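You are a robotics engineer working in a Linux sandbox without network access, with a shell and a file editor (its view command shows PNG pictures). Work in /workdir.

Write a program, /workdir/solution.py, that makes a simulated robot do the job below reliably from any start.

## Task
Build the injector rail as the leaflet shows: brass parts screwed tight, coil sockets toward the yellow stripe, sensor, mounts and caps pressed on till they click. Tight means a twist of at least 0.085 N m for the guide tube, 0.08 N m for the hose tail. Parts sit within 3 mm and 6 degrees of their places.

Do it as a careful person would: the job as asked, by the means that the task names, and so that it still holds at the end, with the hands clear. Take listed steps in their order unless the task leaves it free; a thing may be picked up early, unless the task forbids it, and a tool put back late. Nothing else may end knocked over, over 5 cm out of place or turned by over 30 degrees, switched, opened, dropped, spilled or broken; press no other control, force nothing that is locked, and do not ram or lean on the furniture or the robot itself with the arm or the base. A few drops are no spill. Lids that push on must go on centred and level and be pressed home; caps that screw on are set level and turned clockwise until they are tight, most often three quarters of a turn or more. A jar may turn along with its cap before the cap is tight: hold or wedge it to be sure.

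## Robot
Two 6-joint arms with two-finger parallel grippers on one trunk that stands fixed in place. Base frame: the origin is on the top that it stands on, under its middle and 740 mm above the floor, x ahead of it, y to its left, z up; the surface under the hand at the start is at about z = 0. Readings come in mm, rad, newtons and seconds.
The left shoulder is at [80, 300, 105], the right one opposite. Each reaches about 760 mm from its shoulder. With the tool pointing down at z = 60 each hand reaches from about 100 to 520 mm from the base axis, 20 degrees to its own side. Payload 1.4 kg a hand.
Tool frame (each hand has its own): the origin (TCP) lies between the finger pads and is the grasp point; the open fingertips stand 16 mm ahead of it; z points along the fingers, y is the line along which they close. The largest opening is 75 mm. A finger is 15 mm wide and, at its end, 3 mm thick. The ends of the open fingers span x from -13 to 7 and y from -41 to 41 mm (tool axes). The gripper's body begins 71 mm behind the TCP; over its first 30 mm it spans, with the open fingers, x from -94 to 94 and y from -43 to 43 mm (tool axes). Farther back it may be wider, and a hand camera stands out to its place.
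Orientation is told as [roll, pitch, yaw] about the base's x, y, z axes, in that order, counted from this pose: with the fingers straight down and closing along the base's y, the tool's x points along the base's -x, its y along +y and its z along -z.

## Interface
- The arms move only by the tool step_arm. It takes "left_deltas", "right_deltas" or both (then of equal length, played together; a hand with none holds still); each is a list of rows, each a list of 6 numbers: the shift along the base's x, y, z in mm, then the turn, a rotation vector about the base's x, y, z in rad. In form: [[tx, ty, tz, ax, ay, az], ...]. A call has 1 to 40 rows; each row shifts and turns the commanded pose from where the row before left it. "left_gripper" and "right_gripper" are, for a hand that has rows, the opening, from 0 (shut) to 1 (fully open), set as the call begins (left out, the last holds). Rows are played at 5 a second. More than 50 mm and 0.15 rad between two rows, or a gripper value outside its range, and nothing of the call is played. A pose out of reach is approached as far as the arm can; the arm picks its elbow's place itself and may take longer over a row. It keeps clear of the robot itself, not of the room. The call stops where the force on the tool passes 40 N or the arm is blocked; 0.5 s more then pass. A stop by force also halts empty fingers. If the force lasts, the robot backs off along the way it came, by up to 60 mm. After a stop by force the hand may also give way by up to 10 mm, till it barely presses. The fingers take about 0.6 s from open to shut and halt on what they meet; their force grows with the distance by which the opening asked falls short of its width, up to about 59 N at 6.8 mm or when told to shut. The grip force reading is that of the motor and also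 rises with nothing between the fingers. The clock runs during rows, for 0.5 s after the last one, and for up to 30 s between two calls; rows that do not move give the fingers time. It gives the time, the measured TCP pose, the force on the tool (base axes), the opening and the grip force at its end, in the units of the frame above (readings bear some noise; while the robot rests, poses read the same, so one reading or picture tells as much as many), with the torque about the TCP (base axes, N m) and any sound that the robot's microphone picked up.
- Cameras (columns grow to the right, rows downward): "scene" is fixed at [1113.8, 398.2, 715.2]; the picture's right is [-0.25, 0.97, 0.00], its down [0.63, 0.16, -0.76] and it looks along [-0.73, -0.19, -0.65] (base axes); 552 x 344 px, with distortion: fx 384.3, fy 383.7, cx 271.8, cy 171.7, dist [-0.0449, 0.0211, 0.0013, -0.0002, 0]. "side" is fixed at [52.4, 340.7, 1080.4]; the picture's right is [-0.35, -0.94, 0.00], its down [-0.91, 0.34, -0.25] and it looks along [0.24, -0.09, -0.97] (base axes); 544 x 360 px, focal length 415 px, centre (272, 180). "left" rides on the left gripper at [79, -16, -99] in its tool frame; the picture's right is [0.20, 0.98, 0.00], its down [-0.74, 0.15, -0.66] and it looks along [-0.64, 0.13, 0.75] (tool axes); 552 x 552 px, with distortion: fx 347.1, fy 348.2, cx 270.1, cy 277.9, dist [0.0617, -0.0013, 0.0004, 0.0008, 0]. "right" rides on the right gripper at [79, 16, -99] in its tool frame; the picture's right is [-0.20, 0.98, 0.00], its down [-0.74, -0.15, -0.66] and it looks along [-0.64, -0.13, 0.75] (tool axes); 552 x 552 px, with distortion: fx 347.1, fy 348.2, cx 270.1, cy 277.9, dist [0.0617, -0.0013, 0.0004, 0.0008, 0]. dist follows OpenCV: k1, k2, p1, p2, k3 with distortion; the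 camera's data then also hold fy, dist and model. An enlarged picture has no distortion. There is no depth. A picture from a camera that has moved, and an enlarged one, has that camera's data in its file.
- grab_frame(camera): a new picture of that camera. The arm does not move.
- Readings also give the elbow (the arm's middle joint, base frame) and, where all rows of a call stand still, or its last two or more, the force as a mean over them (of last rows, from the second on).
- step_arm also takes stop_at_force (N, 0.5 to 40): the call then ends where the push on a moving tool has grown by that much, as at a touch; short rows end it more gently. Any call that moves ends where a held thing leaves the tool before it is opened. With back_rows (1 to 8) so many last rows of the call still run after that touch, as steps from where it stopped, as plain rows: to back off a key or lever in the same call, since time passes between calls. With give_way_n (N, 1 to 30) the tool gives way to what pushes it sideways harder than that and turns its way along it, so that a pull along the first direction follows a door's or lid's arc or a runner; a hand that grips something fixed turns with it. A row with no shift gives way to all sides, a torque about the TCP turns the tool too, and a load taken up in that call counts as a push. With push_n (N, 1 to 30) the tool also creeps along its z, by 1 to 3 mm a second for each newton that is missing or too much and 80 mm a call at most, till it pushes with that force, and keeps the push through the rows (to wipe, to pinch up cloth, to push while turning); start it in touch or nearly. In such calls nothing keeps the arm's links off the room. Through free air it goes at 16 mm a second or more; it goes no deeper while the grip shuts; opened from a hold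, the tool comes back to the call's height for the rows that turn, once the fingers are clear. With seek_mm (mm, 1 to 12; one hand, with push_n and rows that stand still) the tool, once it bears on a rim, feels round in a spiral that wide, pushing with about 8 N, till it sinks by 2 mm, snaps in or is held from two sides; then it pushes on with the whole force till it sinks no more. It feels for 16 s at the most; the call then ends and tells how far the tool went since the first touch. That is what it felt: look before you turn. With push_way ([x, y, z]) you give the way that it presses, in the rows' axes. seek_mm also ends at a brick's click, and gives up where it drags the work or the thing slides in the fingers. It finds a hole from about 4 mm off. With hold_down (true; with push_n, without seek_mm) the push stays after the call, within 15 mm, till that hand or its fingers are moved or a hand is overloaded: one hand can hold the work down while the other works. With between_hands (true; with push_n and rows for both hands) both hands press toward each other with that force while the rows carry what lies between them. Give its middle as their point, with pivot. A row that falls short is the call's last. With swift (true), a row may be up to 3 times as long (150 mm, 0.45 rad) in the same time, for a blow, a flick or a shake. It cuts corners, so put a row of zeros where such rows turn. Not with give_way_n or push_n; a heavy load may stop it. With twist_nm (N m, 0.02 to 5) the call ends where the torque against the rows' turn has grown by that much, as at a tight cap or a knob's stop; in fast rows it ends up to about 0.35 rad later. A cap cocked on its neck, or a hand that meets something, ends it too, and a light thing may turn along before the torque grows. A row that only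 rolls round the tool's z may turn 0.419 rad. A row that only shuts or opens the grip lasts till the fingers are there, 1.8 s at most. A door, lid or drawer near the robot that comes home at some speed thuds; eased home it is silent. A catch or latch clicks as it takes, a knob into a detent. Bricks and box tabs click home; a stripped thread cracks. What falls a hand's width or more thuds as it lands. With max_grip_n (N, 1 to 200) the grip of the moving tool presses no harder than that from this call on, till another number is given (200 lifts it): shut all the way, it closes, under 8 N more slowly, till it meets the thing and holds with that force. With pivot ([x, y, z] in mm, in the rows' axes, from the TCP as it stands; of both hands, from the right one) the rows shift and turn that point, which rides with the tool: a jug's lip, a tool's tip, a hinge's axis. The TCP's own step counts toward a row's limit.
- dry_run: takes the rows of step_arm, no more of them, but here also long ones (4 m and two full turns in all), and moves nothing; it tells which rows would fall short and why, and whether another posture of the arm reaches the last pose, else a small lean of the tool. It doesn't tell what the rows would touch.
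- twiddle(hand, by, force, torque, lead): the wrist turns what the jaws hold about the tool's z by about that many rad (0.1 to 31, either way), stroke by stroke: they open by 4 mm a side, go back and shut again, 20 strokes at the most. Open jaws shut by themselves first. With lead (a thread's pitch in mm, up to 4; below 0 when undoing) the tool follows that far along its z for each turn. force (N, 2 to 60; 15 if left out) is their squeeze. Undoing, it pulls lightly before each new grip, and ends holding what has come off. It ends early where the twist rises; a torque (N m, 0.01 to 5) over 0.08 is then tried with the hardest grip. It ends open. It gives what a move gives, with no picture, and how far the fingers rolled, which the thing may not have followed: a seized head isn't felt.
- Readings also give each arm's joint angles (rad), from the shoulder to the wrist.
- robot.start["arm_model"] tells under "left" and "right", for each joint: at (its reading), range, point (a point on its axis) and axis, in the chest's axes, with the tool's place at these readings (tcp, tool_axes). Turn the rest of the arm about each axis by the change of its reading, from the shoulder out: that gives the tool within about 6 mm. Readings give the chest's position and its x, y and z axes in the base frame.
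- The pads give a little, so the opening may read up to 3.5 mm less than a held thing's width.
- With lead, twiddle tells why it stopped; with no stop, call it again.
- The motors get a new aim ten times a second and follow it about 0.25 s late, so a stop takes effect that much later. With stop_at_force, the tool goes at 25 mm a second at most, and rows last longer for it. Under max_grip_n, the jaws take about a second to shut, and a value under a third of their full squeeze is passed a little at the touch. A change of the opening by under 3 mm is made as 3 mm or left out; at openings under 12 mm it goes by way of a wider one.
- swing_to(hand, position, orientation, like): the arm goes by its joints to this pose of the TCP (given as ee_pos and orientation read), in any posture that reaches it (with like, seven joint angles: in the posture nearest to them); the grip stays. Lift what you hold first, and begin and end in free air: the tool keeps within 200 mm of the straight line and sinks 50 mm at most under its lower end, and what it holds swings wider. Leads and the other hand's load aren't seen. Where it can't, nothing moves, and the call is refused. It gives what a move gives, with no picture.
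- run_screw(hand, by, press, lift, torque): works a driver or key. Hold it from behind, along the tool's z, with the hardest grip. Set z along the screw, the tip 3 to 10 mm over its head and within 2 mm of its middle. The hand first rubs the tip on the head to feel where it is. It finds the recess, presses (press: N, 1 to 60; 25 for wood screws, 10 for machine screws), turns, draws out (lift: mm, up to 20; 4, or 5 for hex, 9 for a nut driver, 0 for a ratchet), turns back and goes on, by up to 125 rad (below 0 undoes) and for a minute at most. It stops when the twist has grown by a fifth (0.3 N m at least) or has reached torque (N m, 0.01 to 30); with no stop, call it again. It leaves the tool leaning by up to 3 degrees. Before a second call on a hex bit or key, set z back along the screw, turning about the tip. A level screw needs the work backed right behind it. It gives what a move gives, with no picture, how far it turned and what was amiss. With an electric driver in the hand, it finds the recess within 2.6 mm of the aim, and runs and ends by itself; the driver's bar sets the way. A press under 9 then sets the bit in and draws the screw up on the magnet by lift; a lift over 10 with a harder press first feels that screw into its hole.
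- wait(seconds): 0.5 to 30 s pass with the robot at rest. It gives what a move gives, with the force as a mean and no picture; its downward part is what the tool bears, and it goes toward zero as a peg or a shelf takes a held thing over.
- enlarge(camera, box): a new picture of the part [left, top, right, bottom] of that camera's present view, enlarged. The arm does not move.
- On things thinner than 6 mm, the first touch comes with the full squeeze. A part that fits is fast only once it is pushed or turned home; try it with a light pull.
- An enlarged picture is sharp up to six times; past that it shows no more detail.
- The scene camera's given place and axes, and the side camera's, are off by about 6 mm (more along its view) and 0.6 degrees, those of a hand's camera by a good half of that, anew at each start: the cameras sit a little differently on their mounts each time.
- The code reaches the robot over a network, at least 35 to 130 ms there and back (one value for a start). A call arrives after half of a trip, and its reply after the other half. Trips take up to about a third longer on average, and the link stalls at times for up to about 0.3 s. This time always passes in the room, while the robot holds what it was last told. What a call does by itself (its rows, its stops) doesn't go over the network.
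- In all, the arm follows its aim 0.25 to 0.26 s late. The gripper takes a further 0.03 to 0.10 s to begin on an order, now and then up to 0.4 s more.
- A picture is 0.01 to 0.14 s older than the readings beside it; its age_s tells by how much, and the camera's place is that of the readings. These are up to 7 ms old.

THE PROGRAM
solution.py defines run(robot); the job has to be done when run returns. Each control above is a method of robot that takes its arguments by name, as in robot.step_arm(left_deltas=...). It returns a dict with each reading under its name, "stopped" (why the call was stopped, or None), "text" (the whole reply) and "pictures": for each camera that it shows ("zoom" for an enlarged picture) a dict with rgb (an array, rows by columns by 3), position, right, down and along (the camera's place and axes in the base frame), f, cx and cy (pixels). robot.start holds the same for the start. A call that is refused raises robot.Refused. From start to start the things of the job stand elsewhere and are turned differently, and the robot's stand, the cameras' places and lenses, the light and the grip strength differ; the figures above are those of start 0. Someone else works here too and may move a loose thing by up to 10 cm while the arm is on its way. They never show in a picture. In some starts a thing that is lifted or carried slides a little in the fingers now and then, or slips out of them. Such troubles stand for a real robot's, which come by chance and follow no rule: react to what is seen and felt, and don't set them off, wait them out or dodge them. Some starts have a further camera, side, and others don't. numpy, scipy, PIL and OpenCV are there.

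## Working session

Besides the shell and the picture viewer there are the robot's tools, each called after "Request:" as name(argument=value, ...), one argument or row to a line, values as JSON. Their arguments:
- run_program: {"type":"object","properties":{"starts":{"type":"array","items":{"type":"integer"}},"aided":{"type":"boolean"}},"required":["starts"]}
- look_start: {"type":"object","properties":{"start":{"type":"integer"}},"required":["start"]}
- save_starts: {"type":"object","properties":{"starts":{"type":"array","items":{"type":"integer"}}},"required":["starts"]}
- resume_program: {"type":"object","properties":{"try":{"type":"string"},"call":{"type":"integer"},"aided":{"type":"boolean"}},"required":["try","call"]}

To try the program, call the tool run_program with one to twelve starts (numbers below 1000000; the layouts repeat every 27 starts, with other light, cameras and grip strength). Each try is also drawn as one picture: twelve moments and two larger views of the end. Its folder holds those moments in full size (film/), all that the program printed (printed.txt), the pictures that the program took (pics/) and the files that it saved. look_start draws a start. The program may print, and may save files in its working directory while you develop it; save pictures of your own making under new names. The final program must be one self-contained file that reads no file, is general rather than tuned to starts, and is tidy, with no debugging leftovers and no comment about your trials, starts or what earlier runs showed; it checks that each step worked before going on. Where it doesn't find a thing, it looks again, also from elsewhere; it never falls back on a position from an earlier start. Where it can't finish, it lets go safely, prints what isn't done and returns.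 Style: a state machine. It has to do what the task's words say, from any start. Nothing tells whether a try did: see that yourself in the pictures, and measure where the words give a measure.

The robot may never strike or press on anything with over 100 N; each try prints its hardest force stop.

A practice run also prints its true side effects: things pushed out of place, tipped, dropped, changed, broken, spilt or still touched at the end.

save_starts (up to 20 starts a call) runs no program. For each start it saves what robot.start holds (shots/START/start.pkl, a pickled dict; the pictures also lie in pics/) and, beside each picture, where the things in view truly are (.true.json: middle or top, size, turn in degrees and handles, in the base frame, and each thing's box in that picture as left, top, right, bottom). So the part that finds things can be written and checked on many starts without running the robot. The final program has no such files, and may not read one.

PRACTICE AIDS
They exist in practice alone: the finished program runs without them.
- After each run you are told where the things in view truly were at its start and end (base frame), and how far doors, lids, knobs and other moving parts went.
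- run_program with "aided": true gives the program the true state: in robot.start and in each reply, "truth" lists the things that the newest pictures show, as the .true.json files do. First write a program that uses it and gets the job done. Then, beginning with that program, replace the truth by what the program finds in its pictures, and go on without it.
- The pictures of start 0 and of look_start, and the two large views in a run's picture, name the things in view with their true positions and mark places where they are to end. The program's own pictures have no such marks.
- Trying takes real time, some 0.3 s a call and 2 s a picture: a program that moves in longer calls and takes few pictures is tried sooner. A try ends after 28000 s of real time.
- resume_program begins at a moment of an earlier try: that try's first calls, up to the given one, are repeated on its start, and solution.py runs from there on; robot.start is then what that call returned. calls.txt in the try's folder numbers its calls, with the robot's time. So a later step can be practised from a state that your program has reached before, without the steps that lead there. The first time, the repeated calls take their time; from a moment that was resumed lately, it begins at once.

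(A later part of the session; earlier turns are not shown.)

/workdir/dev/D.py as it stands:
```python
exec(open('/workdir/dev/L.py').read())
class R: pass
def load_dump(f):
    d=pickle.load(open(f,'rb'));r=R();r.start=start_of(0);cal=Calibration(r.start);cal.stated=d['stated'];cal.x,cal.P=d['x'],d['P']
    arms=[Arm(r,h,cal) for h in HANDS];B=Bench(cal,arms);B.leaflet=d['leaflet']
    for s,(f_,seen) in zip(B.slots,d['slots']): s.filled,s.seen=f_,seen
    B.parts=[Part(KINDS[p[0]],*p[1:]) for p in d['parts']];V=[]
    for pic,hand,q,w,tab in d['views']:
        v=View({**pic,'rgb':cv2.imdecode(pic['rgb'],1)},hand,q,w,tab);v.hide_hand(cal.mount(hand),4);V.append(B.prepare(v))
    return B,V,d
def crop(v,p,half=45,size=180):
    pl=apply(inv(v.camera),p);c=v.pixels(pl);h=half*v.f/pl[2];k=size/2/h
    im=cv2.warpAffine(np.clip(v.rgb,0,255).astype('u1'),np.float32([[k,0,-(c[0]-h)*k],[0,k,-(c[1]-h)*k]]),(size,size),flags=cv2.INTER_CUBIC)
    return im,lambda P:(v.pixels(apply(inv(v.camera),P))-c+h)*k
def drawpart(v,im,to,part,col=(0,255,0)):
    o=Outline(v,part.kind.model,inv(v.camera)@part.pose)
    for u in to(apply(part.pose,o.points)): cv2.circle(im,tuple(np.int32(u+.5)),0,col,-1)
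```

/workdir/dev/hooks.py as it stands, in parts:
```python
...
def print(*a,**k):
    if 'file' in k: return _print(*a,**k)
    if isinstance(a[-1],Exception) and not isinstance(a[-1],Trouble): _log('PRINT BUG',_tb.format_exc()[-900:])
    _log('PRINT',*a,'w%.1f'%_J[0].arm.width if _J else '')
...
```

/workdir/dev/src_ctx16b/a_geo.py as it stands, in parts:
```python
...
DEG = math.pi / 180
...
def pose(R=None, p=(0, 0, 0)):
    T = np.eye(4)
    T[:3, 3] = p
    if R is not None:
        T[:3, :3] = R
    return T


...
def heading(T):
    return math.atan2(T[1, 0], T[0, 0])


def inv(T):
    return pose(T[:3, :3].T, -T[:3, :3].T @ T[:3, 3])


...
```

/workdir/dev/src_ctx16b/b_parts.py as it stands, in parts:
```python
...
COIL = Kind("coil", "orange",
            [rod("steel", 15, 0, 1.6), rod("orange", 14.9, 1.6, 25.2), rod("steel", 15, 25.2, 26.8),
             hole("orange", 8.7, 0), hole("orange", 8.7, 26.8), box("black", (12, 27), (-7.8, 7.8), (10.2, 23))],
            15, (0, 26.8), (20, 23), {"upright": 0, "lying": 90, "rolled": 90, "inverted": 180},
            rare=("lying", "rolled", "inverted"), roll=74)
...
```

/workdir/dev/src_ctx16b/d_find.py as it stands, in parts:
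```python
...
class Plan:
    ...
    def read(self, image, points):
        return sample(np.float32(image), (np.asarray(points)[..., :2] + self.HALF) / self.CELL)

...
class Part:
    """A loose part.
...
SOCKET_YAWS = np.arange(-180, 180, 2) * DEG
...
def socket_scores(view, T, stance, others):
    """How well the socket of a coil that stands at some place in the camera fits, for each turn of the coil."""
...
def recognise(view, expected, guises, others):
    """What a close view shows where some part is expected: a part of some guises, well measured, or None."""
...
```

Request:
run_program(
  starts=[159,160,161,162,163,164,166,167,168,169,170,171],
)

```text
start 159: the program ran to its end; ended at 1723 s after 1166 calls; force stops 0; side effects: none; picture: runs/050_start159/film.png
truly, at the start (base frame, mm): plunger middle [401.0, 153.0, 13.0], turned -170.0 degrees; injector coil middle [463.0, 482.0, 14.0], turned -3.0 degrees; plunger middle [405.0, 325.0, 13.0], turned -38.0 degrees; injector coil middle [386.0, 732.0, 14.0], turned 118.0 degrees; plunger middle [334.0, 148.0, 13.0], turned -50.0 degrees; injector coil middle [284.0, 640.0, 14.0], turned -35.0 degrees; plunger middle [438.0, 80.0, 13.0], turned 129.0 degrees; injector coil middle [559.0, 743.0, 14.0], turned -40.0 degrees; guide tube middle [187.0, 416.0, 10.0], turned 42.0 degrees; coil cap middle [421.0, 202.0, 8.0], turned 86.0 degrees; guide tube middle [452.0, 585.0, 10.0], turned 136.0 degrees; coil cap middle [467.0, 153.0, 8.0], turned -106.0 degrees; guide tube middle [390.0, 492.0, 10.0], turned -42.0 degrees; coil cap middle [477.0, 98.0, 8.0], turned 19.0 degrees; guide tube middle [402.0, 410.0, 10.0], turned -13.0 degrees; coil cap middle [225.0, 196.0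, 8.0], turned -76.0 degrees
truly, at the end (base frame, mm): injector coil middle [314.0, 347.0, 64.0], turned -85.0 degrees; injector coil middle [315.0, 472.0, 64.0], turned 76.0 degrees; injector coil middle [310.0, 389.0, 64.0], turned -85.0 degrees; plunger middle [309.0, 473.0, 51.0], turned 94.0 degrees; injector coil middle [307.0, 431.0, 64.0], turned -85.0 degrees; guide tube middle [316.0, 389.0, 62.0], turned -180.0 degrees; coil cap middle [316.0, 389.0, 86.0], turned 100.0 degrees; guide tube middle [309.0, 473.0, 62.0], turned 114.0 degrees; coil cap middle [313.0, 431.0, 86.0], turned -118.0 degrees; guide tube middle [313.0, 431.0, 62.0], turned 104.0 degrees; coil cap middle [309.0, 473.0, 86.0], turned -21.0 degrees; guide tube middle [320.0, 347.0, 62.0], turned 136.0 degrees; coil cap middle [320.0, 347.0, 86.0], turned -73.0 degrees; hose tail middle [305.0, 514.0, 58.0], turned -83.0 degrees; temperature sensor middle [324.0, 307.0, 59.0], turned -104.0 degrees; rubber mount middle [266.0, 510.0, 39.0], turned -87.0 degrees
t 1722 #################### effort 387 cpu 92

start 160: the program ran to its end; ended at 1922 s after 1221 calls; force stops 0; side effects: none; picture: runs/050_start160/film.png
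truly, at the start (base frame, mm): plunger middle [294.0, 389.0, 13.0], turned 156.0 degrees; injector coil middle [149.0, 485.0, 14.0], turned -125.0 degrees; plunger middle [521.0, 68.0, 13.0], turned 141.0 degrees; injector coil middle [243.0, 260.0, 14.0], turned -1.0 degrees; plunger middle [226.0, 211.0, 13.0], turned -119.0 degrees; injector coil middle [429.0, 282.0, 14.0], turned -160.0 degrees; plunger middle [364.0, -250.0, 13.0], turned -2.0 degrees; injector coil middle [377.0, 622.0, 14.0], turned -41.0 degrees; guide tube middle [326.0, 481.0, 10.0], turned 41.0 degrees; coil cap middle [118.0, 138.0, 8.0], turned 147.0 degrees; guide tube middle [249.0, 338.0, 10.0], turned -89.0 degrees; coil cap middle [474.0, -9.0, 8.0], turned -108.0 degrees; guide tube middle [666.0, 431.0, 10.0], turned 51.0 degrees; coil cap middle [420.0, -17.0, 8.0], turned 100.0 degrees; guide tube middle [457.0, 191.0, 10.0], turned 139.0 degrees; coil cap middle [455.0, 87.0, 8.0], turned 37.0 degrees
truly, at the end (base frame, mm): plunger middle [331.0, 178.0, 51.0], turned 130.0 degrees; injector coil middle [322.0, 220.0, 64.0], turned -87.0 degrees; injector coil middle [327.0, 136.0, 64.0], turned -89.0 degrees; plunger middle [333.0, 136.0, 51.0], turned 153.0 degrees; injector coil middle [325.0, 178.0, 64.0], turned -87.0 degrees; injector coil middle [320.0, 262.0, 64.0], turned -87.0 degrees; guide tube middle [331.0, 178.0, 62.0], turned 163.0 degrees; coil cap middle [331.0, 178.0, 86.0], turned 126.0 degrees; guide tube middle [333.0, 136.0, 62.0], turned 93.0 degrees; coil cap middle [326.0, 262.0, 86.0], turned -126.0 degrees; guide tube middle [329.0, 220.0, 62.0], turned 73.0 degrees; coil cap middle [329.0, 220.0, 86.0], turned 83.0 degrees; guide tube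 middle [326.0, 262.0, 62.0], turned -108.0 degrees; coil cap middle [333.0, 136.0, 86.0], turned 41.0 degrees; hose tail middle [324.0, 303.0, 58.0], turned -84.0 degrees; temperature sensor middle [335.0, 95.0, 59.0], turned -159.0 degrees
t 1921 #################### effort 358 cpu 106

start 161: the program ran to its end; ended at 1947 s after 1198 calls; force stops 0; side effects: none; picture: runs/050_start161/film.png
truly, at the start (base frame, mm): plunger middle [190.0, -161.0, 13.0], turned -33.0 degrees; injector coil middle [422.0, 530.0, 14.0], turned -102.0 degrees; plunger middle [178.0, 119.0, 13.0], turned 159.0 degrees; injector coil middle [481.0, 292.0, 14.0], turned 29.0 degrees; plunger middle [445.0, 241.0, 13.0], turned 138.0 degrees; injector coil middle [411.0, 430.0, 14.0], turned 111.0 degrees; plunger middle [344.0, -176.0, 13.0], turned -106.0 degrees; injector coil middle [504.0, 510.0, 14.0], turned -146.0 degrees; guide tube middle [506.0, 199.0, 10.0], turned 66.0 degrees; coil cap middle [217.0, 195.0, 8.0], turned 155.0 degrees; guide tube middle [398.0, 353.0, 10.0], turned -15.0 degrees; coil cap middle [432.0, -14.0, 8.0], turned -17.0 degrees; guide tube middle [263.0, 109.0, 10.0], turned 30.0 degrees; coil cap middle [115.0, -1.0, 8.0], turned -38.0 degrees; guide tube middle [228.0, 397.0, 10.0], turned -149.0 degrees; coil cap middle [210.0, 18.0, 8.0], turned -29.0 degrees
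truly, at the end (base frame, mm): injector coil middle [341.0, 198.0, 64.0], turned -90.0 degrees; injector coil middle [341.0, 114.0, 64.0], turned -90.0 degrees; injector coil middle [341.0, 156.0, 64.0], turned -91.0 degrees; injector coil middle [341.0, 239.0, 64.0], turned -88.0 degrees; guide tube middle [347.0, 156.0, 62.0], turned 76.0 degrees; coil cap middle [347.0, 114.0, 86.0], turned 127.0 degrees; guide tube middle [347.0, 198.0, 62.0], turned 90.0 degrees; coil cap middle [347.0, 198.0, 86.0], turned 24.0 degrees; guide tube middle [347.0, 114.0, 62.0], turned 170.0 degrees; coil cap middle [347.0, 240.0, 86.0], turned -76.0 degrees; guide tube middle [347.0, 240.0, 62.0], turned 90.0 degrees; coil cap middle [347.0, 156.0, 86.0], turned -47.0 degrees; hose tail middle [347.0, 281.0, 58.0], turned 100.0 degrees; temperature sensor middle [347.0, 73.0, 59.0], turned -67.0 degrees; rubber mount middle [307.0, 73.0, 39.0], turned 154.0 degrees; rubber mount middle [307.0, 281.0, 39.0], turned 87.0 degrees
t 1946 #################### effort 352 cpu 95

start 162: the program ran to its end; ended at 2633 s after 1516 calls; force stops 0; side effects: none; picture: runs/050_start162/film.png
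truly, at the start (base frame, mm): plunger middle [505.0, 112.0, 13.0], turned -59.0 degrees; injector coil middle [173.0, 92.0, 14.0], turned 153.0 degrees; plunger middle [476.0, -133.0, 13.0], turned -12.0 degrees; injector coil middle [428.0, 80.0, 14.0], turned 104.0 degrees; plunger middle [406.0, 149.0, 13.0], turned 46.0 degrees; injector coil middle [379.0, 378.0, 14.0], turned 15.0 degrees; plunger middle [80.0, -22.0, 13.0], turned -127.0 degrees; injector coil middle [444.0, 235.0, 14.0], turned -154.0 degrees; guide tube middle [351.0, 483.0, 10.0], turned -8.0 degrees; coil cap middle [352.0, -183.0, 8.0], turned -120.0 degrees; guide tube middle [266.0, 465.0, 10.0], turned -32.0 degrees; coil cap middle [445.0, 134.0, 8.0], turned -98.0 degrees; guide tube middle [653.0, 457.0, 10.0], turned 97.0 degrees; coil cap middle [415.0, -12.0, 8.0], turned 142.0 degrees; guide tube middle [211.0, 366.0, 10.0], turned -71.0 degrees; coil cap middle [470.0, 6.0, 8.0], turned 173.0 degrees
truly, at the end (base frame, mm): injector coil middle [316.0, 119.0, 64.0], turned -94.0 degrees; plunger middle [325.0, 161.0, 51.0], turned 30.0 degrees; injector coil middle [314.0, 77.0, 64.0], turned -93.0 degrees; injector coil middle [322.0, 203.0, 64.0], turned -94.0 degrees; plunger middle [328.0, 202.0, 51.0], turned 138.0 degrees; injector coil middle [319.0, 161.0, 64.0], turned -94.0 degrees; guide tube middle [328.0, 202.0, 62.0], turned -164.0 degrees; coil cap middle [328.0, 202.0, 86.0], turned -81.0 degrees; guide tube middle [322.0, 119.0, 62.0], turned 66.0 degrees; coil cap middle [319.0, 77.0, 86.0], turned -156.0 degrees; guide tube middle [325.0, 161.0, 62.0], turned 126.0 degrees; coil cap middle [322.0, 119.0, 86.0], turned 43.0 degrees; guide tube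 middle [319.0, 77.0, 62.0], turned 148.0 degrees; coil cap middle [325.0, 161.0, 86.0], turned -59.0 degrees; hose tail middle [331.0, 243.0, 58.0], turned -94.0 degrees; temperature sensor middle [317.0, 36.0, 59.0], turned -137.0 degrees
t 2632 #################### effort 405 cpu 318

start 163: the program ran to its end; ended at 1935 s after 1200 calls; force stops 0; side effects: none; picture: runs/050_start163/film.png
truly, at the start (base frame, mm): injector coil middle [261.0, 387.0, 14.0], turned -173.0 degrees; injector coil middle [443.0, 379.0, 14.0], turned 165.0 degrees; injector coil middle [521.0, 487.0, 14.0], turned -61.0 degrees; injector coil middle [410.0, 600.0, 14.0], turned 116.0 degrees; guide tube middle [434.0, 323.0, 10.0], turned -85.0 degrees; coil cap middle [488.0, 366.0, 8.0], turned -161.0 degrees; guide tube middle [232.0, 489.0, 10.0], turned -28.0 degrees; coil cap middle [619.0, 84.0, 8.0], turned -147.0 degrees; guide tube middle [540.0, 611.0, 10.0], turned 98.0 degrees; coil cap middle [474.0, 167.0, 8.0], turned 88.0 degrees; guide tube middle [204.0, 685.0, 10.0], turned 85.0 degrees; coil cap middle [521.0, 219.0, 8.0], turned -68.0 degrees; hose tail middle [154.0, 7.0, 10.0], turned -115.0 degrees; temperature sensor middle [219.0, 170.0, 9.0], turned 112.0 degrees; rubber mount middle [525.0, -13.0, 10.0], turned -158.0 degrees; rubber mount middle [427.0, 121.0, 10.0], turned -66.0 degrees
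truly, at the end (base frame, mm): injector coil middle [375.0, 326.0, 64.0], turned -95.0 degrees; injector coil middle [371.0, 285.0, 64.0], turned -98.0 degrees; injector coil middle [384.0, 409.0, 64.0], turned -97.0 degrees; injector coil middle [380.0, 367.0, 64.0], turned -95.0 degrees; guide tube middle [377.0, 284.0, 62.0], turned 134.0 degrees; coil cap middle [377.0, 284.0, 86.0], turned -72.0 degrees; guide tube middle [381.0, 325.0, 62.0], turned 115.0 degrees; coil cap middle [390.0, 409.0, 86.0], turned -38.0 degrees; guide tube middle [385.0, 367.0, 62.0], turned -176.0 degrees; coil cap middle [385.0, 367.0, 86.0], turned 16.0 degrees; guide tube middle [390.0, 409.0, 62.0], turned -106.0 degrees; coil cap middle [381.0, 325.0, 86.0], turned -160.0 degrees; hose tail middle [394.0, 450.0, 58.0], turned -146.0 degrees; temperature sensor middle [372.0, 243.0, 59.0], turned -82.0 degrees; rubber mount middle [354.0, 454.0, 39.0], turned 139.0 degrees; rubber mount middle [333.0, 247.0, 39.0], turned -133.0 degrees
t 1934 #################### effort 353 cpu 99

start 164: the program ran to its end; ended at 1814 s after 1164 calls; force stops 0; side effects: none; picture: runs/050_start164/film.png
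truly, at the start (base frame, mm): plunger middle [441.0, 335.0, 13.0], turned 180.0 degrees; injector coil middle [273.0, 614.0, 14.0], turned 104.0 degrees; plunger middle [231.0, 255.0, 13.0], turned 21.0 degrees; injector coil middle [577.0, 670.0, 14.0], turned 111.0 degrees; plunger middle [508.0, 223.0, 13.0], turned 58.0 degrees; injector coil middle [491.0, 707.0, 14.0], turned 95.0 degrees; plunger middle [285.0, 164.0, 17.0], turned -103.0 degrees; injector coil middle [143.0, 613.0, 14.0], turned -35.0 degrees; guide tube middle [392.0, 606.0, 10.0], turned -24.0 degrees; coil cap middle [442.0, 147.0, 8.0], turned -143.0 degrees; guide tube middle [472.0, 381.0, 10.0], turned -158.0 degrees; coil cap middle [189.0, 262.0, 8.0], turned 7.0 degrees; guide tube middle [218.0, 330.0, 10.0], turned 74.0 degrees; coil cap middle [202.0, 426.0, 8.0], turned 157.0 degrees; guide tube middle [456.0, 527.0, 10.0], turned -175.0 degrees; coil cap middle [497.0, 53.0, 8.0], turned 49.0 degrees
truly, at the end (base frame, mm): plunger middle [316.0, 351.0, 51.0], turned -173.0 degrees; injector coil middle [314.0, 308.0, 64.0], turned -85.0 degrees; plunger middle [320.0, 309.0, 51.0], turned 16.0 degrees; injector coil middle [301.0, 434.0, 64.0], turned -83.0 degrees; plunger middle [312.0, 392.0, 51.0], turned -17.0 degrees; injector coil middle [305.0, 392.0, 64.0], turned -84.0 degrees; plunger middle [307.0, 435.0, 51.0], turned -3.0 degrees; injector coil middle [310.0, 350.0, 64.0], turned -84.0 degrees; guide tube middle [307.0, 434.0, 62.0], turned 96.0 degrees; coil cap middle [311.0, 393.0, 86.0], turned -123.0 degrees; guide tube middle [316.0, 351.0, 62.0], turned 76.0 degrees; coil cap middle [316.0, 351.0, 86.0], turned -2.0 degrees; guide tube middle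 [320.0, 309.0, 62.0], turned -95.0 degrees; coil cap middle [320.0, 309.0, 86.0], turned 90.0 degrees; guide tube middle [311.0, 393.0, 62.0], turned 86.0 degrees; coil cap middle [307.0, 434.0, 86.0], turned -133.0 degrees
t 1813 #################### effort 356 cpu 107

start 166: the program ran to its end; ended at 2191 s after 1315 calls; force stops 0; side effects: none; picture: runs/050_start166/film.png
truly, at the start (base frame, mm): plunger middle [406.0, 409.0, 13.0], turned -42.0 degrees; injector coil middle [394.0, 642.0, 14.0], turned -122.0 degrees; plunger middle [230.0, 439.0, 13.0], turned 29.0 degrees; injector coil middle [437.0, 710.0, 14.0], turned -54.0 degrees; plunger middle [323.0, 84.0, 13.0], turned 116.0 degrees; injector coil middle [481.0, 577.0, 14.0], turned 161.0 degrees; plunger middle [383.0, 210.0, 13.0], turned 146.0 degrees; injector coil middle [634.0, 704.0, 14.0], turned 34.0 degrees; guide tube middle [427.0, 327.0, 10.0], turned -39.0 degrees; coil cap middle [386.0, 456.0, 8.0], turned -141.0 degrees; guide tube middle [347.0, 786.0, 10.0], turned -53.0 degrees; coil cap middle [485.0, 311.0, 8.0], turned -3.0 degrees; guide tube middle [258.0, 730.0, 10.0], turned 106.0 degrees; coil cap middle [335.0, 191.0, 8.0], turned 21.0 degrees; guide tube middle [452.0, 452.0, 10.0], turned 175.0 degrees; coil cap middle [454.0, 213.0, 8.0], turned -15.0 degrees
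truly, at the end (base frame, mm): injector coil middle [319.0, 441.0, 64.0], turned -90.0 degrees; injector coil middle [320.0, 400.0, 64.0], turned -90.0 degrees; injector coil middle [319.0, 357.0, 64.0], turned -89.0 degrees; injector coil middle [319.0, 484.0, 64.0], turned -90.0 degrees; guide tube middle [325.0, 399.0, 62.0], turned 140.0 degrees; coil cap middle [325.0, 357.0, 86.0], turned -129.0 degrees; guide tube middle [325.0, 483.0, 62.0], turned 0.0 degrees; coil cap middle [325.0, 399.0, 86.0], turned -82.0 degrees; guide tube middle [325.0, 441.0, 62.0], turned 131.0 degrees; coil cap middle [325.0, 441.0, 86.0], turned 51.0 degrees; guide tube middle [325.0, 357.0, 62.0], turned 110.0 degrees; coil cap middle [325.0, 483.0, 86.0], turned -53.0 degrees; hose tail middle [325.0, 524.0, 58.0], turned 161.0 degrees; temperature sensor middle [325.0, 316.0, 59.0], turned -119.0 degrees; rubber mount middle [285.0, 316.0, 39.0], turned 125.0 degrees; rubber mount middle [285.0, 524.0, 39.0], turned 71.0 degrees
t 2190 #################### effort 351 cpu 181

start 167: the program ran to its end; ended at 1757 s after 1098 calls; force stops 0; side effects: none; picture: runs/050_start167/film.png
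truly, at the start (base frame, mm): plunger middle [142.0, 526.0, 13.0], turned -116.0 degrees; injector coil middle [395.0, 691.0, 14.0], turned 116.0 degrees; plunger middle [497.0, 433.0, 13.0], turned 126.0 degrees; injector coil middle [277.0, 679.0, 14.0], turned -146.0 degrees; injector coil middle [307.0, 773.0, 14.0], turned -97.0 degrees; plunger middle [456.0, 302.0, 13.0], turned -43.0 degrees; injector coil middle [474.0, 818.0, 14.0], turned -144.0 degrees; guide tube middle [136.0, 581.0, 10.0], turned -123.0 degrees; coil cap middle [447.0, 145.0, 8.0], turned 171.0 degrees; guide tube middle [27.0, 649.0, 10.0], turned 162.0 degrees; coil cap middle [429.0, 209.0, 8.0], turned 131.0 degrees; guide tube middle [547.0, 675.0, 10.0], turned 8.0 degrees; coil cap middle [500.0, 379.0, 8.0], turned 56.0 degrees; guide tube middle [376.0, 560.0, 10.0], turned -126.0 degrees; coil cap middle [160.0, 169.0, 8.0], turned 159.0 degrees; hose tail middle [414.0, 6.0, 10.0], turned -81.0 degrees
truly, at the end (base frame, mm): injector coil middle [321.0, 411.0, 64.0], turned -87.0 degrees; injector coil middle [323.0, 369.0, 64.0], turned -86.0 degrees; injector coil middle [318.0, 453.0, 64.0], turned -87.0 degrees; injector coil middle [315.0, 495.0, 64.0], turned -87.0 degrees; guide tube middle [327.0, 411.0, 62.0], turned 118.0 degrees; coil cap middle [322.0, 495.0, 86.0], turned 156.0 degrees; guide tube middle [322.0, 495.0, 62.0], turned -146.0 degrees; coil cap middle [327.0, 411.0, 86.0], turned 152.0 degrees; guide tube middle [324.0, 453.0, 62.0], turned -146.0 degrees; coil cap middle [329.0, 369.0, 86.0], turned 174.0 degrees; guide tube middle [329.0, 369.0, 62.0], turned -117.0 degrees; coil cap middle [324.0, 453.0, 86.0], turned -172.0 degrees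; hose tail middle [319.0, 536.0, 58.0], turned -126.0 degrees; temperature sensor middle [332.0, 328.0, 59.0], turned -107.0 degrees; rubber mount middle [292.0, 326.0, 39.0], turned 117.0 degrees; rubber mount middle [279.0, 534.0, 39.0], turned 114.0 degrees
t 1756 #################### effort 352 cpu 86

start 168: the program ran to its end; ended at 1950 s after 1220 calls; force stops 0; side effects: none; picture: runs/050_start168/film.png
truly, at the start (base frame, mm): plunger middle [515.0, -82.0, 13.0], turned -106.0 degrees; injector coil middle [229.0, 228.0, 14.0], turned -175.0 degrees; plunger middle [541.0, 148.0, 13.0], turned 31.0 degrees; injector coil middle [510.0, 334.0, 14.0], turned 72.0 degrees; plunger middle [389.0, 29.0, 13.0], turned -19.0 degrees; injector coil middle [452.0, 203.0, 14.0], turned -30.0 degrees; plunger middle [533.0, 68.0, 13.0], turned -161.0 degrees; injector coil middle [427.0, 546.0, 14.0], turned -113.0 degrees; guide tube middle [394.0, 619.0, 10.0], turned 64.0 degrees; coil cap middle [177.0, 97.0, 8.0], turned 177.0 degrees; guide tube middle [635.0, 578.0, 10.0], turned -89.0 degrees; coil cap middle [390.0, -35.0, 8.0], turned -37.0 degrees; guide tube middle [236.0, 343.0, 10.0], turned -139.0 degrees; coil cap middle [254.0, 154.0, 8.0], turned -117.0 degrees; guide tube middle [414.0, 450.0, 10.0], turned 152.0 degrees; coil cap middle [457.0, -131.0, 8.0], turned 82.0 degrees
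truly, at the end (base frame, mm): plunger middle [379.0, 289.0, 51.0], turned -53.0 degrees; injector coil middle [369.0, 163.0, 64.0], turned -91.0 degrees; plunger middle [375.0, 163.0, 51.0], turned 16.0 degrees; injector coil middle [371.0, 247.0, 64.0], turned -92.0 degrees; plunger middle [376.0, 205.0, 51.0], turned -85.0 degrees; injector coil middle [370.0, 205.0, 64.0], turned -92.0 degrees; plunger middle [377.0, 247.0, 51.0], turned -143.0 degrees; injector coil middle [373.0, 289.0, 64.0], turned -92.0 degrees; guide tube middle [377.0, 247.0, 62.0], turned 88.0 degrees; coil cap middle [376.0, 205.0, 86.0], turned 165.0 degrees; guide tube middle [379.0, 289.0, 62.0], turned -151.0 degrees; coil cap middle [377.0, 247.0, 86.0], turned -107.0 degrees; guide tube middle [375.0, 163.0, 62.0], turned -32.0 degrees; coil cap middle [375.0, 163.0, 86.0], turned 163.0 degrees; guide tube middle [376.0, 205.0, 62.0], turned 91.0 degrees; coil cap middle [379.0, 289.0, 86.0], turned 177.0 degrees
t 1950 #################### effort 363 cpu 106

start 169: the program ran to its end; ended at 2126 s after 1264 calls; force stops 0; side effects: none; picture: runs/050_start169/film.png
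truly, at the start (base frame, mm): plunger middle [512.0, -155.0, 13.0], turned -26.0 degrees; injector coil middle [483.0, 362.0, 14.0], turned -97.0 degrees; plunger middle [447.0, 182.0, 13.0], turned 136.0 degrees; injector coil middle [400.0, 375.0, 14.0], turned 57.0 degrees; plunger middle [384.0, -154.0, 13.0], turned 131.0 degrees; injector coil middle [400.0, 599.0, 14.0], turned -63.0 degrees; plunger middle [142.0, -177.0, 13.0], turned -37.0 degrees; injector coil middle [377.0, 464.0, 14.0], turned -122.0 degrees; guide tube middle [132.0, 418.0, 10.0], turned -163.0 degrees; coil cap middle [504.0, 120.0, 8.0], turned 57.0 degrees; guide tube middle [275.0, 167.0, 10.0], turned 54.0 degrees; coil cap middle [244.0, 86.0, 8.0], turned 144.0 degrees; guide tube middle [445.0, 265.0, 10.0], turned -100.0 degrees; coil cap middle [401.0, -102.0, 8.0], turned -8.0 degrees; guide tube middle [558.0, 480.0, 10.0], turned 63.0 degrees; coil cap middle [204.0, 17.0, 8.0], turned -149.0 degrees
truly, at the end (base frame, mm): injector coil middle [344.0, 136.0, 64.0], turned -94.0 degrees; injector coil middle [340.0, 94.0, 64.0], turned -93.0 degrees; injector coil middle [347.0, 179.0, 64.0], turned -96.0 degrees; injector coil middle [350.0, 220.0, 64.0], turned -95.0 degrees; guide tube middle [353.0, 178.0, 62.0], turned 156.0 degrees; coil cap middle [350.0, 136.0, 86.0], turned -53.0 degrees; guide tube middle [347.0, 94.0, 62.0], turned 76.0 degrees; coil cap middle [347.0, 94.0, 86.0], turned -95.0 degrees; guide tube middle [350.0, 136.0, 62.0], turned 66.0 degrees; coil cap middle [356.0, 220.0, 86.0], turned 30.0 degrees; guide tube middle [356.0, 220.0, 62.0], turned -155.0 degrees; coil cap middle [353.0, 178.0, 86.0], turned -169.0 degrees; hose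 tail middle [360.0, 261.0, 58.0], turned 131.0 degrees; temperature sensor middle [343.0, 53.0, 59.0], turned -22.0 degrees; rubber mount middle [320.0, 264.0, 39.0], turned -75.0 degrees; rubber mount middle [303.0, 56.0, 39.0], turned -46.0 degrees
t 2126 #################### effort 365 cpu 264

start 170: the program ran to its end; ended at 1814 s after 1120 calls; force stops 0; side effects: none; picture: runs/050_start170/film.png
truly, at the start (base frame, mm): plunger middle [157.0, -138.0, 13.0], turned 130.0 degrees; injector coil middle [504.0, 648.0, 14.0], turned 129.0 degrees; plunger middle [225.0, 55.0, 13.0], turned -131.0 degrees; injector coil middle [237.0, 500.0, 14.0], turned -139.0 degrees; plunger middle [366.0, -155.0, 13.0], turned 3.0 degrees; injector coil middle [504.0, 516.0, 14.0], turned -161.0 degrees; plunger middle [419.0, 110.0, 13.0], turned 58.0 degrees; injector coil middle [479.0, 361.0, 14.0], turned 21.0 degrees; guide tube middle [466.0, 231.0, 10.0], turned 160.0 degrees; coil cap middle [393.0, -61.0, 8.0], turned -153.0 degrees; guide tube middle [195.0, 260.0, 10.0], turned 100.0 degrees; coil cap middle [340.0, -218.0, 8.0], turned 72.0 degrees; guide tube middle [185.0, 594.0, 10.0], turned -133.0 degrees; coil cap middle [358.0, 14.0, 8.0], turned -62.0 degrees; guide tube middle [393.0, 202.0, 10.0], turned 102.0 degrees; coil cap middle [445.0, 31.0, 8.0], turned 18.0 degrees
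truly, at the end (base frame, mm): injector coil middle [327.0, 228.0, 64.0], turned -89.0 degrees; injector coil middle [327.0, 269.0, 64.0], turned -89.0 degrees; injector coil middle [328.0, 185.0, 64.0], turned -87.0 degrees; injector coil middle [329.0, 144.0, 64.0], turned -89.0 degrees; guide tube middle [333.0, 228.0, 62.0], turned 9.0 degrees; coil cap middle [333.0, 228.0, 86.0], turned -166.0 degrees; guide tube middle [334.0, 186.0, 62.0], turned 180.0 degrees; coil cap middle [333.0, 270.0, 86.0], turned -176.0 degrees; guide tube middle [333.0, 270.0, 62.0], turned 21.0 degrees; coil cap middle [335.0, 144.0, 86.0], turned -136.0 degrees; guide tube middle [335.0, 144.0, 62.0], turned 3.0 degrees; coil cap middle [334.0, 186.0, 86.0], turned -74.0 degrees; hose tail middle [332.0, 311.0, 58.0], turned -179.0 degrees; temperature sensor middle [336.0, 103.0, 59.0], turned -139.0 degrees; rubber mount middle [296.0, 102.0, 39.0], turned 61.0 degrees; rubber mount middle [292.0, 310.0, 39.0], turned 89.0 degrees
t 1814 #################### effort 351 cpu 85

start 171: the program ran to its end; ended at 1725 s after 1064 calls; force stops 0; side effects: none; picture: runs/050_start171/film.png
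truly, at the start (base frame, mm): plunger middle [397.0, 49.0, 13.0], turned -3.0 degrees; injector coil middle [500.0, 301.0, 14.0], turned 133.0 degrees; injector coil middle [289.0, 692.0, 14.0], turned -80.0 degrees; plunger middle [392.0, 256.0, 13.0], turned -90.0 degrees; injector coil middle [421.0, 825.0, 14.0], turned 152.0 degrees; injector coil middle [413.0, 395.0, 14.0], turned 21.0 degrees; guide tube middle [523.0, 504.0, 10.0], turned 80.0 degrees; coil cap middle [207.0, 459.0, 8.0], turned 55.0 degrees; guide tube middle [447.0, 576.0, 10.0], turned 51.0 degrees; coil cap middle [406.0, 300.0, 8.0], turned -161.0 degrees; guide tube middle [192.0, 522.0, 10.0], turned -164.0 degrees; coil cap middle [509.0, 231.0, 8.0], turned -179.0 degrees; guide tube middle [361.0, 714.0, 10.0], turned 174.0 degrees; coil cap middle [216.0, 18.0, 8.0], turned -136.0 degrees; hose tail middle [171.0, 375.0, 10.0], turned -104.0 degrees; temperature sensor middle [368.0, 192.0, 9.0], turned 106.0 degrees
truly, at the end (base frame, mm): injector coil middle [319.0, 395.0, 64.0], turned -92.0 degrees; injector coil middle [322.0, 437.0, 64.0], turned -93.0 degrees; injector coil middle [324.0, 479.0, 64.0], turned -93.0 degrees; injector coil middle [317.0, 353.0, 64.0], turned -93.0 degrees; guide tube middle [327.0, 437.0, 62.0], turned 148.0 degrees; coil cap middle [323.0, 353.0, 86.0], turned 9.0 degrees; guide tube middle [325.0, 395.0, 62.0], turned 138.0 degrees; coil cap middle [325.0, 395.0, 86.0], turned -134.0 degrees; guide tube middle [323.0, 353.0, 62.0], turned 128.0 degrees; coil cap middle [327.0, 437.0, 86.0], turned 112.0 degrees; guide tube middle [330.0, 479.0, 62.0], turned 156.0 degrees; coil cap middle [330.0, 479.0, 86.0], turned -105.0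 degrees; hose tail middle [332.0, 520.0, 58.0], turned -103.0 degrees; temperature sensor middle [321.0, 312.0, 59.0], turned -127.0 degrees; rubber mount middle [281.0, 314.0, 39.0], turned 163.0 degrees; rubber mount middle [292.0, 522.0, 39.0], turned 104.0 degrees
t 1724 #################### effort 354 cpu 87
```

```bash
cd /workdir && grep -n "coil\|TURN\|PRINT" runs/050_start159/log.txt | tr -s ' ' | grep -v "parts " | cut -c1-150 | tail -52
```

```text
802:1376.5 CHECK #827 coil -21
804:1376.5 seated coil p[-1. 0.1 -2.3] ax[-1.2 0.1 57.3] yaw -0.2 sup 0.76 len 93
805:1376.5 FIND #829 coil 21
807:1382.7 loose coil upright [283. 315.1 13.5] sup 0.67 upright d[ 2.4 1.5 -5.9] z-5.9 dyaw 0
809:1382.7 plan coil upright [285.4 316.6 7.5] score 0.67 left cost 21.1 tilt 50 open 48 -> ('upright', array([140. , -60. , 13.5]))
811:1388.7 loose coil upright [285.4 316.6 7.5] sup 0.70 upright d[ 4.6 -0. 3.2] z-2.7 dyaw -0
827:1409.2 plan coil upright [140. -60. 13.5] score 1.00 left cost 3.3 tilt -0 open 48 -> slot
829:1412.3 loose coil upright [140. -60. 13.5] sup 0.75 upright d[ 0.7 4. -4.3] z-4.3 dyaw -1
849:1436.8 CHECK #877 coil 21
851:1436.8 seated coil p[-0.8 -0.5 -2.2] ax[-1.2 -0.7 57.3] yaw -0.4 sup 0.74 len 93
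852:1436.8 FIND #879 coil 63
854:1440.4 loose coil upright [101.5 313.2 13.5] sup 0.74 upright d[ 2.3 0.2 -4. ] z-4.0 dyaw 8
856:1440.4 plan coil upright [103.9 313.3 9.5] score 0.74 left cost 15.9 tilt 30 open 48 -> ('upright', array([-60. , 240. , 13.5]))
858:1445.4 loose coil upright [103.9 313.3 9.5] sup 0.67 upright d[ 3. -0.4 1.3] z-2.6 dyaw 180
860:1445.4 plan coil upright [106.9 313. 10.8] score 0.67 left cost 9.0 tilt 30 open 48 -> slot
862:1447.3 loose coil upright [106.9 313. 10.8] sup 0.66 upright d[-0.4 0.1 -0.5] z-3.2 dyaw -0
882:1473.8 CHECK #906 coil 63
884:1473.8 seated coil p[-0.3 0.4 -1.7] ax[ 0. -0.3 57.3] yaw -0.5 sup 0.57 len 100
1044:1621.3 CHECK #1049 coil -63
1047:1623.5 seated coil p[-1.3 0.1 -1.6] ax[-0.5 -0.6 57.3] yaw 0.9 sup 0.75 len 77
1048:1623.5 CHECK #1053 coil -21
1050:1623.5 seated coil p[-1.3 -0.4 -1.9] ax[-0.5 0.5 57.3] yaw -0.4 sup 0.72 len 75
1051:1623.5 CHECK #1055 coil 21
1054:1626.8 seated coil p[-1.2 -1.2 -1.9] ax[-0.2 0.4 57.3] yaw -0.8 sup 0.74 len 73
1055:1626.8 CHECK #1059 coil 63
1057:1626.8 seated coil p[ 0.3 -0.1 -0.7] ax[-0. 0.3 57.3] yaw 3.3 sup 0.58 len 80
1058:1626.8 TURN_COIL #1061 
1064:1638.4 CHECK #1071 coil 63
1066:1638.4 seated coil p[-0.5 -0.2 -1.1] ax[-0. 0. 57.3] yaw -3.0 sup 0.54 len 76
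1067:1638.4 TURN_COIL #1073 
1072:1648.6 CHECK #1083 coil 63
1074:1648.6 seated coil p[-0.4 0. -1.4] ax[ 0.2 -0. 57.3] yaw 25.6 sup 0.55 len 73
1075:1648.6 TURN_COIL #1085 
1081:1658.6 CHECK #1093 coil 63
1083:1658.6 seated coil p[-0.4 -0.3 -0.8] ax[ 0.4 0.1 57.3] yaw 26.9 sup 0.56 len 74
1084:1658.6 TURN_COIL #1095 
1097:1668.7 PRINT Trouble: the hand didn't get to the coil w36.7
1103:1672.5 CHECK #1109 coil 63
1105:1672.5 seated coil p[-0.1 -0.7 -1.3] ax[ 0.1 0.2 57.3] yaw 24.8 sup 0.50 len 73
1106:1672.5 TURN_COIL #1111 
1119:1682.1 PRINT Trouble: the hand didn't get to the coil w36.7
1125:1685.9 CHECK #1125 coil 63
1127:1685.9 seated coil p[-0.1 -0.6 -0.7] ax[ 0.3 0.3 57.3] yaw 25.4 sup 0.50 len 75
1128:1685.9 TURN_COIL #1127 
1140:1700.6 CHECK #1141 coil 63
1142:1700.6 seated coil p[-0.2 -0.4 -1.4] ax[-0.5 -0.2 57.3] yaw 2.5 sup 0.54 len 75
1143:1700.6 TURN_COIL #1143 
1149:1709.9 CHECK #1152 coil 63
1151:1709.9 seated coil p[-0.2 -0.5 -1.9] ax[-0.2 -0.2 57.3] yaw 2.6 sup 0.55 len 76
1152:1709.9 TURN_COIL #1154 
1158:1719.3 CHECK #1163 coil 63
1160:1719.3 seated coil p[-0.1 -0.4 -1.3] ax[-0.3 -0.2 57.3] yaw 2.3 sup 0.55 len 75
```

```bash
cd /workdir && cat > dev/c159.py <<'E'
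exec(open('/workdir/dev/D.py').read())
ims=[]
for t in (1440,1445,1447):
    B,V,d=load_dump('/workdir/runs/050_start159/d_%04d_loose.pkl'%t);v=V[0]
    k,st,pl=d['extra'];p=Part(COIL,st,pl);f=recognise(v,p,[(COIL,'upright')],[])
    s=socket_scores(v,inv(v.camera)@pose(p=f.place[:3,3]),'upright',[])
    pk=[(round(SOCKET_YAWS[i]/DEG),round(s[i],1)) for i in np.argsort(-s) if s[i]>=s[np.cos(SOCKET_YAWS-SOCKET_YAWS[i])>.95].max()][:4]
    print(t,heading(f.place)/DEG,f.clarity,pk);ims.append(cv2.resize(np.clip(v.rgb,0,255).astype('u1'),(440,440)))
for t in (1436,1473,1626):
    B,V,d=load_dump('/workdir/runs/050_start159/d_%04d_seated.pkl'%t);ims.append(cv2.resize(np.clip(V[-1].rgb,0,255).astype('u1'),(440,440)))
cv2.imwrite('/tmp/a.png',np.vstack([np.hstack(ims[:3]),np.hstack(ims[3:])])[...,::-1])
E
python dev/c159.py; cat dev/coilset.py | head -50
```

```text
1440 23.444042736621814 15.290443727476802 [(24, np.float64(39.9)), (50, np.float64(13.4)), (166, np.float64(5.6)), (-162, np.float64(4.1))]
1445 -156.6799672076692 9.455117012999715 [(-158, np.float64(26.4)), (24, np.float64(21.8)), (170, np.float64(8.3)), (-108, np.float64(3.1))]
1447 -156.6921551632299 2.486825019845469 [(-158, np.float64(20.4)), (24, np.float64(20.1)), (172, np.float64(3.9)), (96, np.float64(0.7))]
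exec(open('/workdir/dev/D.py').read())
S=[]
for f in sorted(glob.glob('runs/019_start*/d_*_update1.pkl')):
    d=pickle.load(open(f,'rb'))
    if not any(t['name']=='injector coil' and t['centre'][2]<20 for t in d['truth'] or []): continue
    B,V,d=load_dump(f);v=V[0]
    for t in d['truth']:
        if t['name']=='injector coil' and t['centre'][2]<20 and t['tilt']<5:
            p=apply(B.calibration.stand(),t['centre']);pl=apply(inv(v.camera),p)
            ring=np.array([(28*math.cos(a),28*math.sin(a),5) for a in np.arange(8)*math.pi/4])+p
            if norm(pl)>330 or not v.sees(v.pixels(apply(inv(v.camera),ring))).all(): continue
            others=[(m,inv(v.camera)@T) for m,T in B.fixtures()]
            g=Patch(v,p*[1,1,0],18).match(COIL,'upright');r=refine(v,g,others)
            if r.score>.5: S.append((f,r.place,t['yaw']*DEG+heading(B.calibration.stand())))
pickle.dump(S,open('/tmp/coils.pkl','wb'));print(len(S))
print(sorted(round(wrap(heading(p)-y)/DEG) for f,p,y in S))
```

View /tmp/a.png

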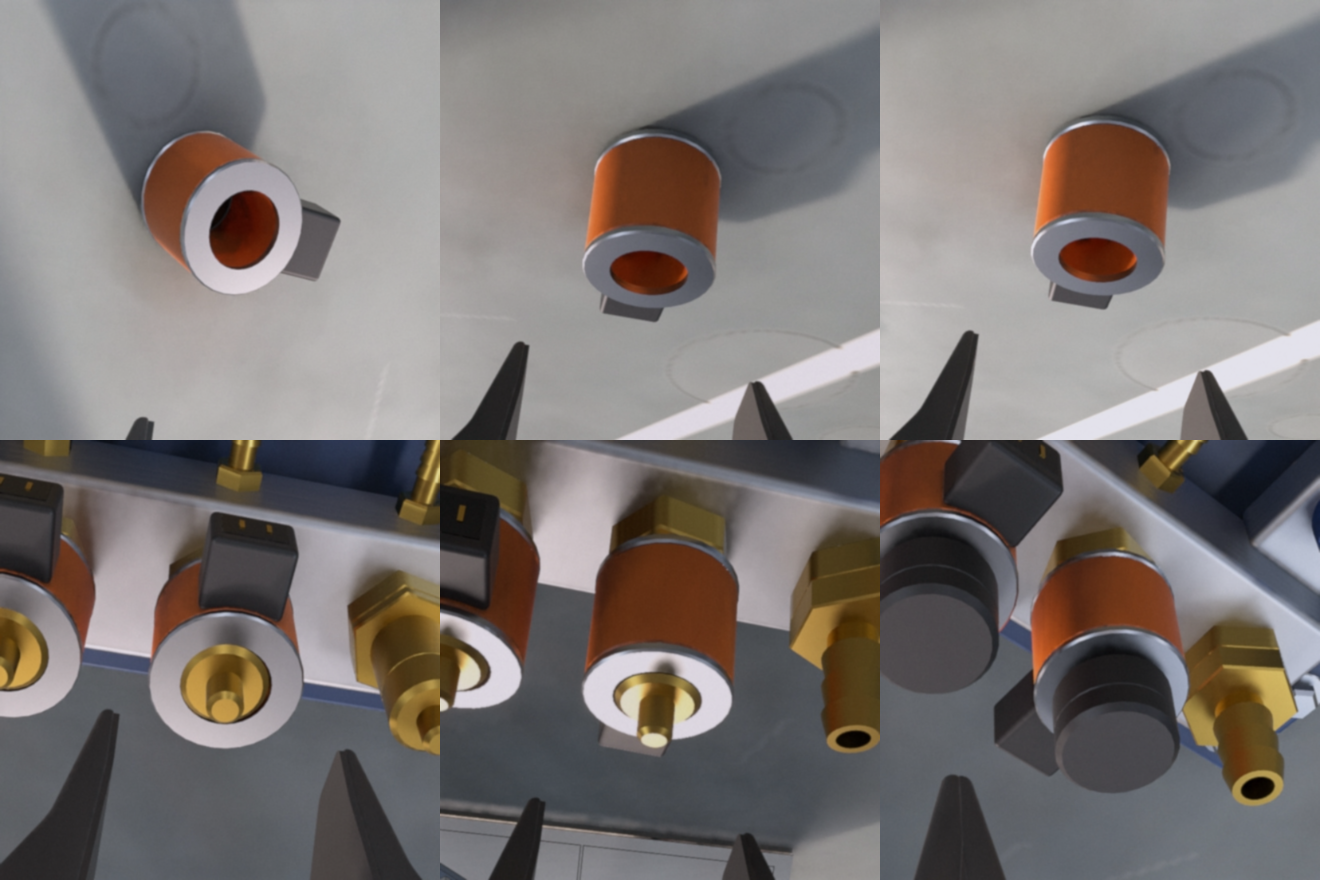

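```bash
cd /workdir && grep -n "def shades" -A22 src/c_vision.py; grep -n "def agreement" -A14 src/*.py; grep -n "^class Fit" -A52 src/c_vision.py; grep -n "^def sample" -A8 src/*.py; grep -n "def first_paint" -A16 src/*.py
```

```text
24:def shades(logs):
25-    """For each paint, how surely each pixel shows it and no other."""
26-    a, b = logs @ np.float32([1, -0.5, -0.5]), logs @ np.float32([0, 0.866, -0.866])
27-    hue, strength = np.arctan2(b, a) / np.float32(DEG), np.clip((np.hypot(a, b) - 0.1) / 0.25, 0, 1)
28-    result = {paint: strength * np.clip(np.minimum(hue - low, high - hue) / 6 + 0.5, 0, 1)
29-              for paint, (low, high) in HUES.items()}
30-    result["black"] = np.clip(1 - 2 * strength, 0, 1) * np.clip((-logs.mean(-1) - 0.15) / 0.55, 0, 1)
31-    return result
32-
33-
34-def table_colour(pictures):
35-    """The most common colour in a camera's pictures."""
36-    pixels = np.concatenate([cv2.blur(p["rgb"], (5, 5))[4:270:8, 4::8].reshape(-1, 3) for p in pictures])
37-    pixels = pixels[(pixels.min(1) > 50) & (pixels.max(1) < 235)].astype(float)
38-    chroma = np.log(pixels[:, [0, 2]] / pixels[:, [1]])
39-    centre = np.median(chroma, axis=0)
40-    for radius in (0.08, 0.05, 0.04, 0.04):
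41-        distance = np.linalg.norm(chroma - centre, axis=1)
42-        near = distance <= max(radius, np.percentile(distance, 10))
43-        centre = chroma[near].mean(0)
44-    return np.median(pixels[near, 1]) * np.exp([centre[0], 0, centre[1]])
45-
46-
src/c_vision.py:175:def agreement(view, model, T, others=()):
src/c_vision.py-176-    """How much of a model's outline has an edge within a millimetre or so, less some for the rest."""
src/c_vision.py-177-    outline, reach = Outline(view, model, T, others), view.f / norm(T[:3, 3])
src/c_vision.py-178-    found, strength = outline.search(T, 1.5 * reach)
src/c_vision.py-179-    miss = np.linalg.norm(found - view.pixels(apply(T, outline.points)), axis=1)
src/c_vision.py-180-    return outline.weight @ (strength / (1 + (miss / reach) ** 2) - 0.4)
src/c_vision.py-181-
src/c_vision.py-182-
src/c_vision.py-183-CHROMATIC = [paint for paint in TINTS if paint != "black"]
src/c_vision.py-184-CONTRAST = np.float32([[0.5, 2, 1], [0.5, -2, 1], [0.5, 0, -2]])
src/c_vision.py-185-
src/c_vision.py-186-
src/c_vision.py-187-class Fit:
src/c_vision.py-188-    """Fits a model's outline to a view, from an expected pose in the camera and its covariance.
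src/c_vision.py-189-
187:class Fit:
188-    """Fits a model's outline to a view, from an expected pose in the camera and its covariance.
189-
190-    pose: the fitted pose; step: from the expected pose to it; information: what the edges tell of it;
191-    support: the share of the outline that was found; length: how much outline there was to find.
192-    """
193-
194-    def __init__(self, view, model, expected, covariance, reach, others=(), first=None):
195-        prior = np.zeros((7, 7))
196-        prior[:6, :6], prior[6, 6] = np.linalg.inv(covariance), 1 / 0.25 ** 2
197-        self.pose, self.support, self.length = expected if first is None else first, 0.0, 0.0
198-        x, data = np.append(gap(expected, self.pose), 0), np.zeros((7, 7))
199-        fine = max(2.0, 0.5 * view.f / norm(expected[:3, 3]))
200-        reaches = [reach * 0.62 ** k for k in range(12) if reach * 0.62 ** k > fine] + [fine, fine]
201-        for reach in reaches:
202-            outline = Outline(view, model, self.pose, others)
203-            found, strength = outline.search(self.pose, reach)
204-            if np.count_nonzero(strength) < 5:
205-                self.support = 0.0
206-                break
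207-            noise, points, normals = max(0.7, reach / 3), outline.points, outline.normals
208-            for _ in range(3):
209-                place = apply(self.pose, points)
210-                miss = ((found - view.pixels(place)) * normals).sum(1) - x[6]
211-                g = np.column_stack([normals, -(normals * place[:, :2]).sum(1) / place[:, 2]])
212-                g = (g * view.f / place[:, 2:]) @ self.pose[:3, :3]
213-                J = np.column_stack([g, np.cross(points, g), np.ones(len(g))])
214-                weight = outline.weight * strength / (noise ** 2 + 2 * miss ** 2)
215-                data = J.T @ (J * weight[:, None])
216-                d = np.linalg.solve(data + prior, J.T @ (weight * miss) - prior @ x)
217-                self.pose = self.pose @ small(d[:6])
218-                x = np.append(gap(expected, self.pose), x[6] + d[6])
219-            self.length = outline.weight.sum()
220-            self.support = (outline.weight * strength / (1 + (2 * miss / fine) ** 4)).sum() / self.length
221-        self.step, self.surprise = x[:6], math.sqrt(x[:6] @ prior[:6, :6] @ x[:6])
222-        self.information = data[:6, :6] - np.outer(data[:6, 6], data[6, :6]) / (data[6, 6] + prior[6, 6])
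223-        self.covariance = covariance
224-
225-
226-def absorb(P, J, fit):
227-    """A Kalman step for a state with covariance P, on which the fitted pose depends by J."""
228-    S, H, C = fit.covariance, fit.information, P @ J.T
229-    P = P - C @ H @ np.linalg.solve(np.eye(6) + S @ H, C.T)
230-    return C @ np.linalg.solve(S, fit.step), (P + P.T) / 2
231-
232-
src/c_vision.py:100:def sample(image, uv):
src/c_vision.py-101-    uv = np.float32(uv)
src/c_vision.py-102-    return cv2.remap(image, uv[..., 0], uv[..., 1], cv2.INTER_LINEAR, borderMode=cv2.BORDER_REPLICATE)
src/c_vision.py-103-
src/c_vision.py-104-
src/c_vision.py-105-def first_paint(scene, rays):
src/c_vision.py-106-    """The distance and paint of what each ray meets first; scene lists (model, pose in the camera)."""
src/c_vision.py-107-    distance, paint = np.full(len(rays), np.inf), np.full(len(rays), "table", "U8")
src/c_vision.py-108-    for model, T in scene:
src/c_vision.py:105:def first_paint(scene, rays):
src/c_vision.py-106-    """The distance and paint of what each ray meets first; scene lists (model, pose in the camera)."""
src/c_vision.py-107-    distance, paint = np.full(len(rays), np.inf), np.full(len(rays), "table", "U8")
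src/c_vision.py-108-    for model, T in scene:
src/c_vision.py-109-        t, solid = model.hit(inv(T)[:3, 3], rays @ T[:3, :3])
src/c_vision.py-110-        paint = np.where(t < distance, model.paints[solid], paint)
src/c_vision.py-111-        distance = np.minimum(t, distance)
src/c_vision.py-112-    return distance, paint
src/c_vision.py-113-
src/c_vision.py-114-
src/c_vision.py-115-class Outline:
src/c_vision.py-116-    """The part of a model's outline that a view shows, with the paint on either side of it."""
src/c_vision.py-117-
src/c_vision.py-118-    def __init__(self, view, model, T, others=()):
src/c_vision.py-119-        points, tangents, outward, solid, length = model.outline(inv(T)[:3, 3])
src/c_vision.py-120-        place = apply(T, points)
src/c_vision.py-121-        uv = view.pixels(place)
```

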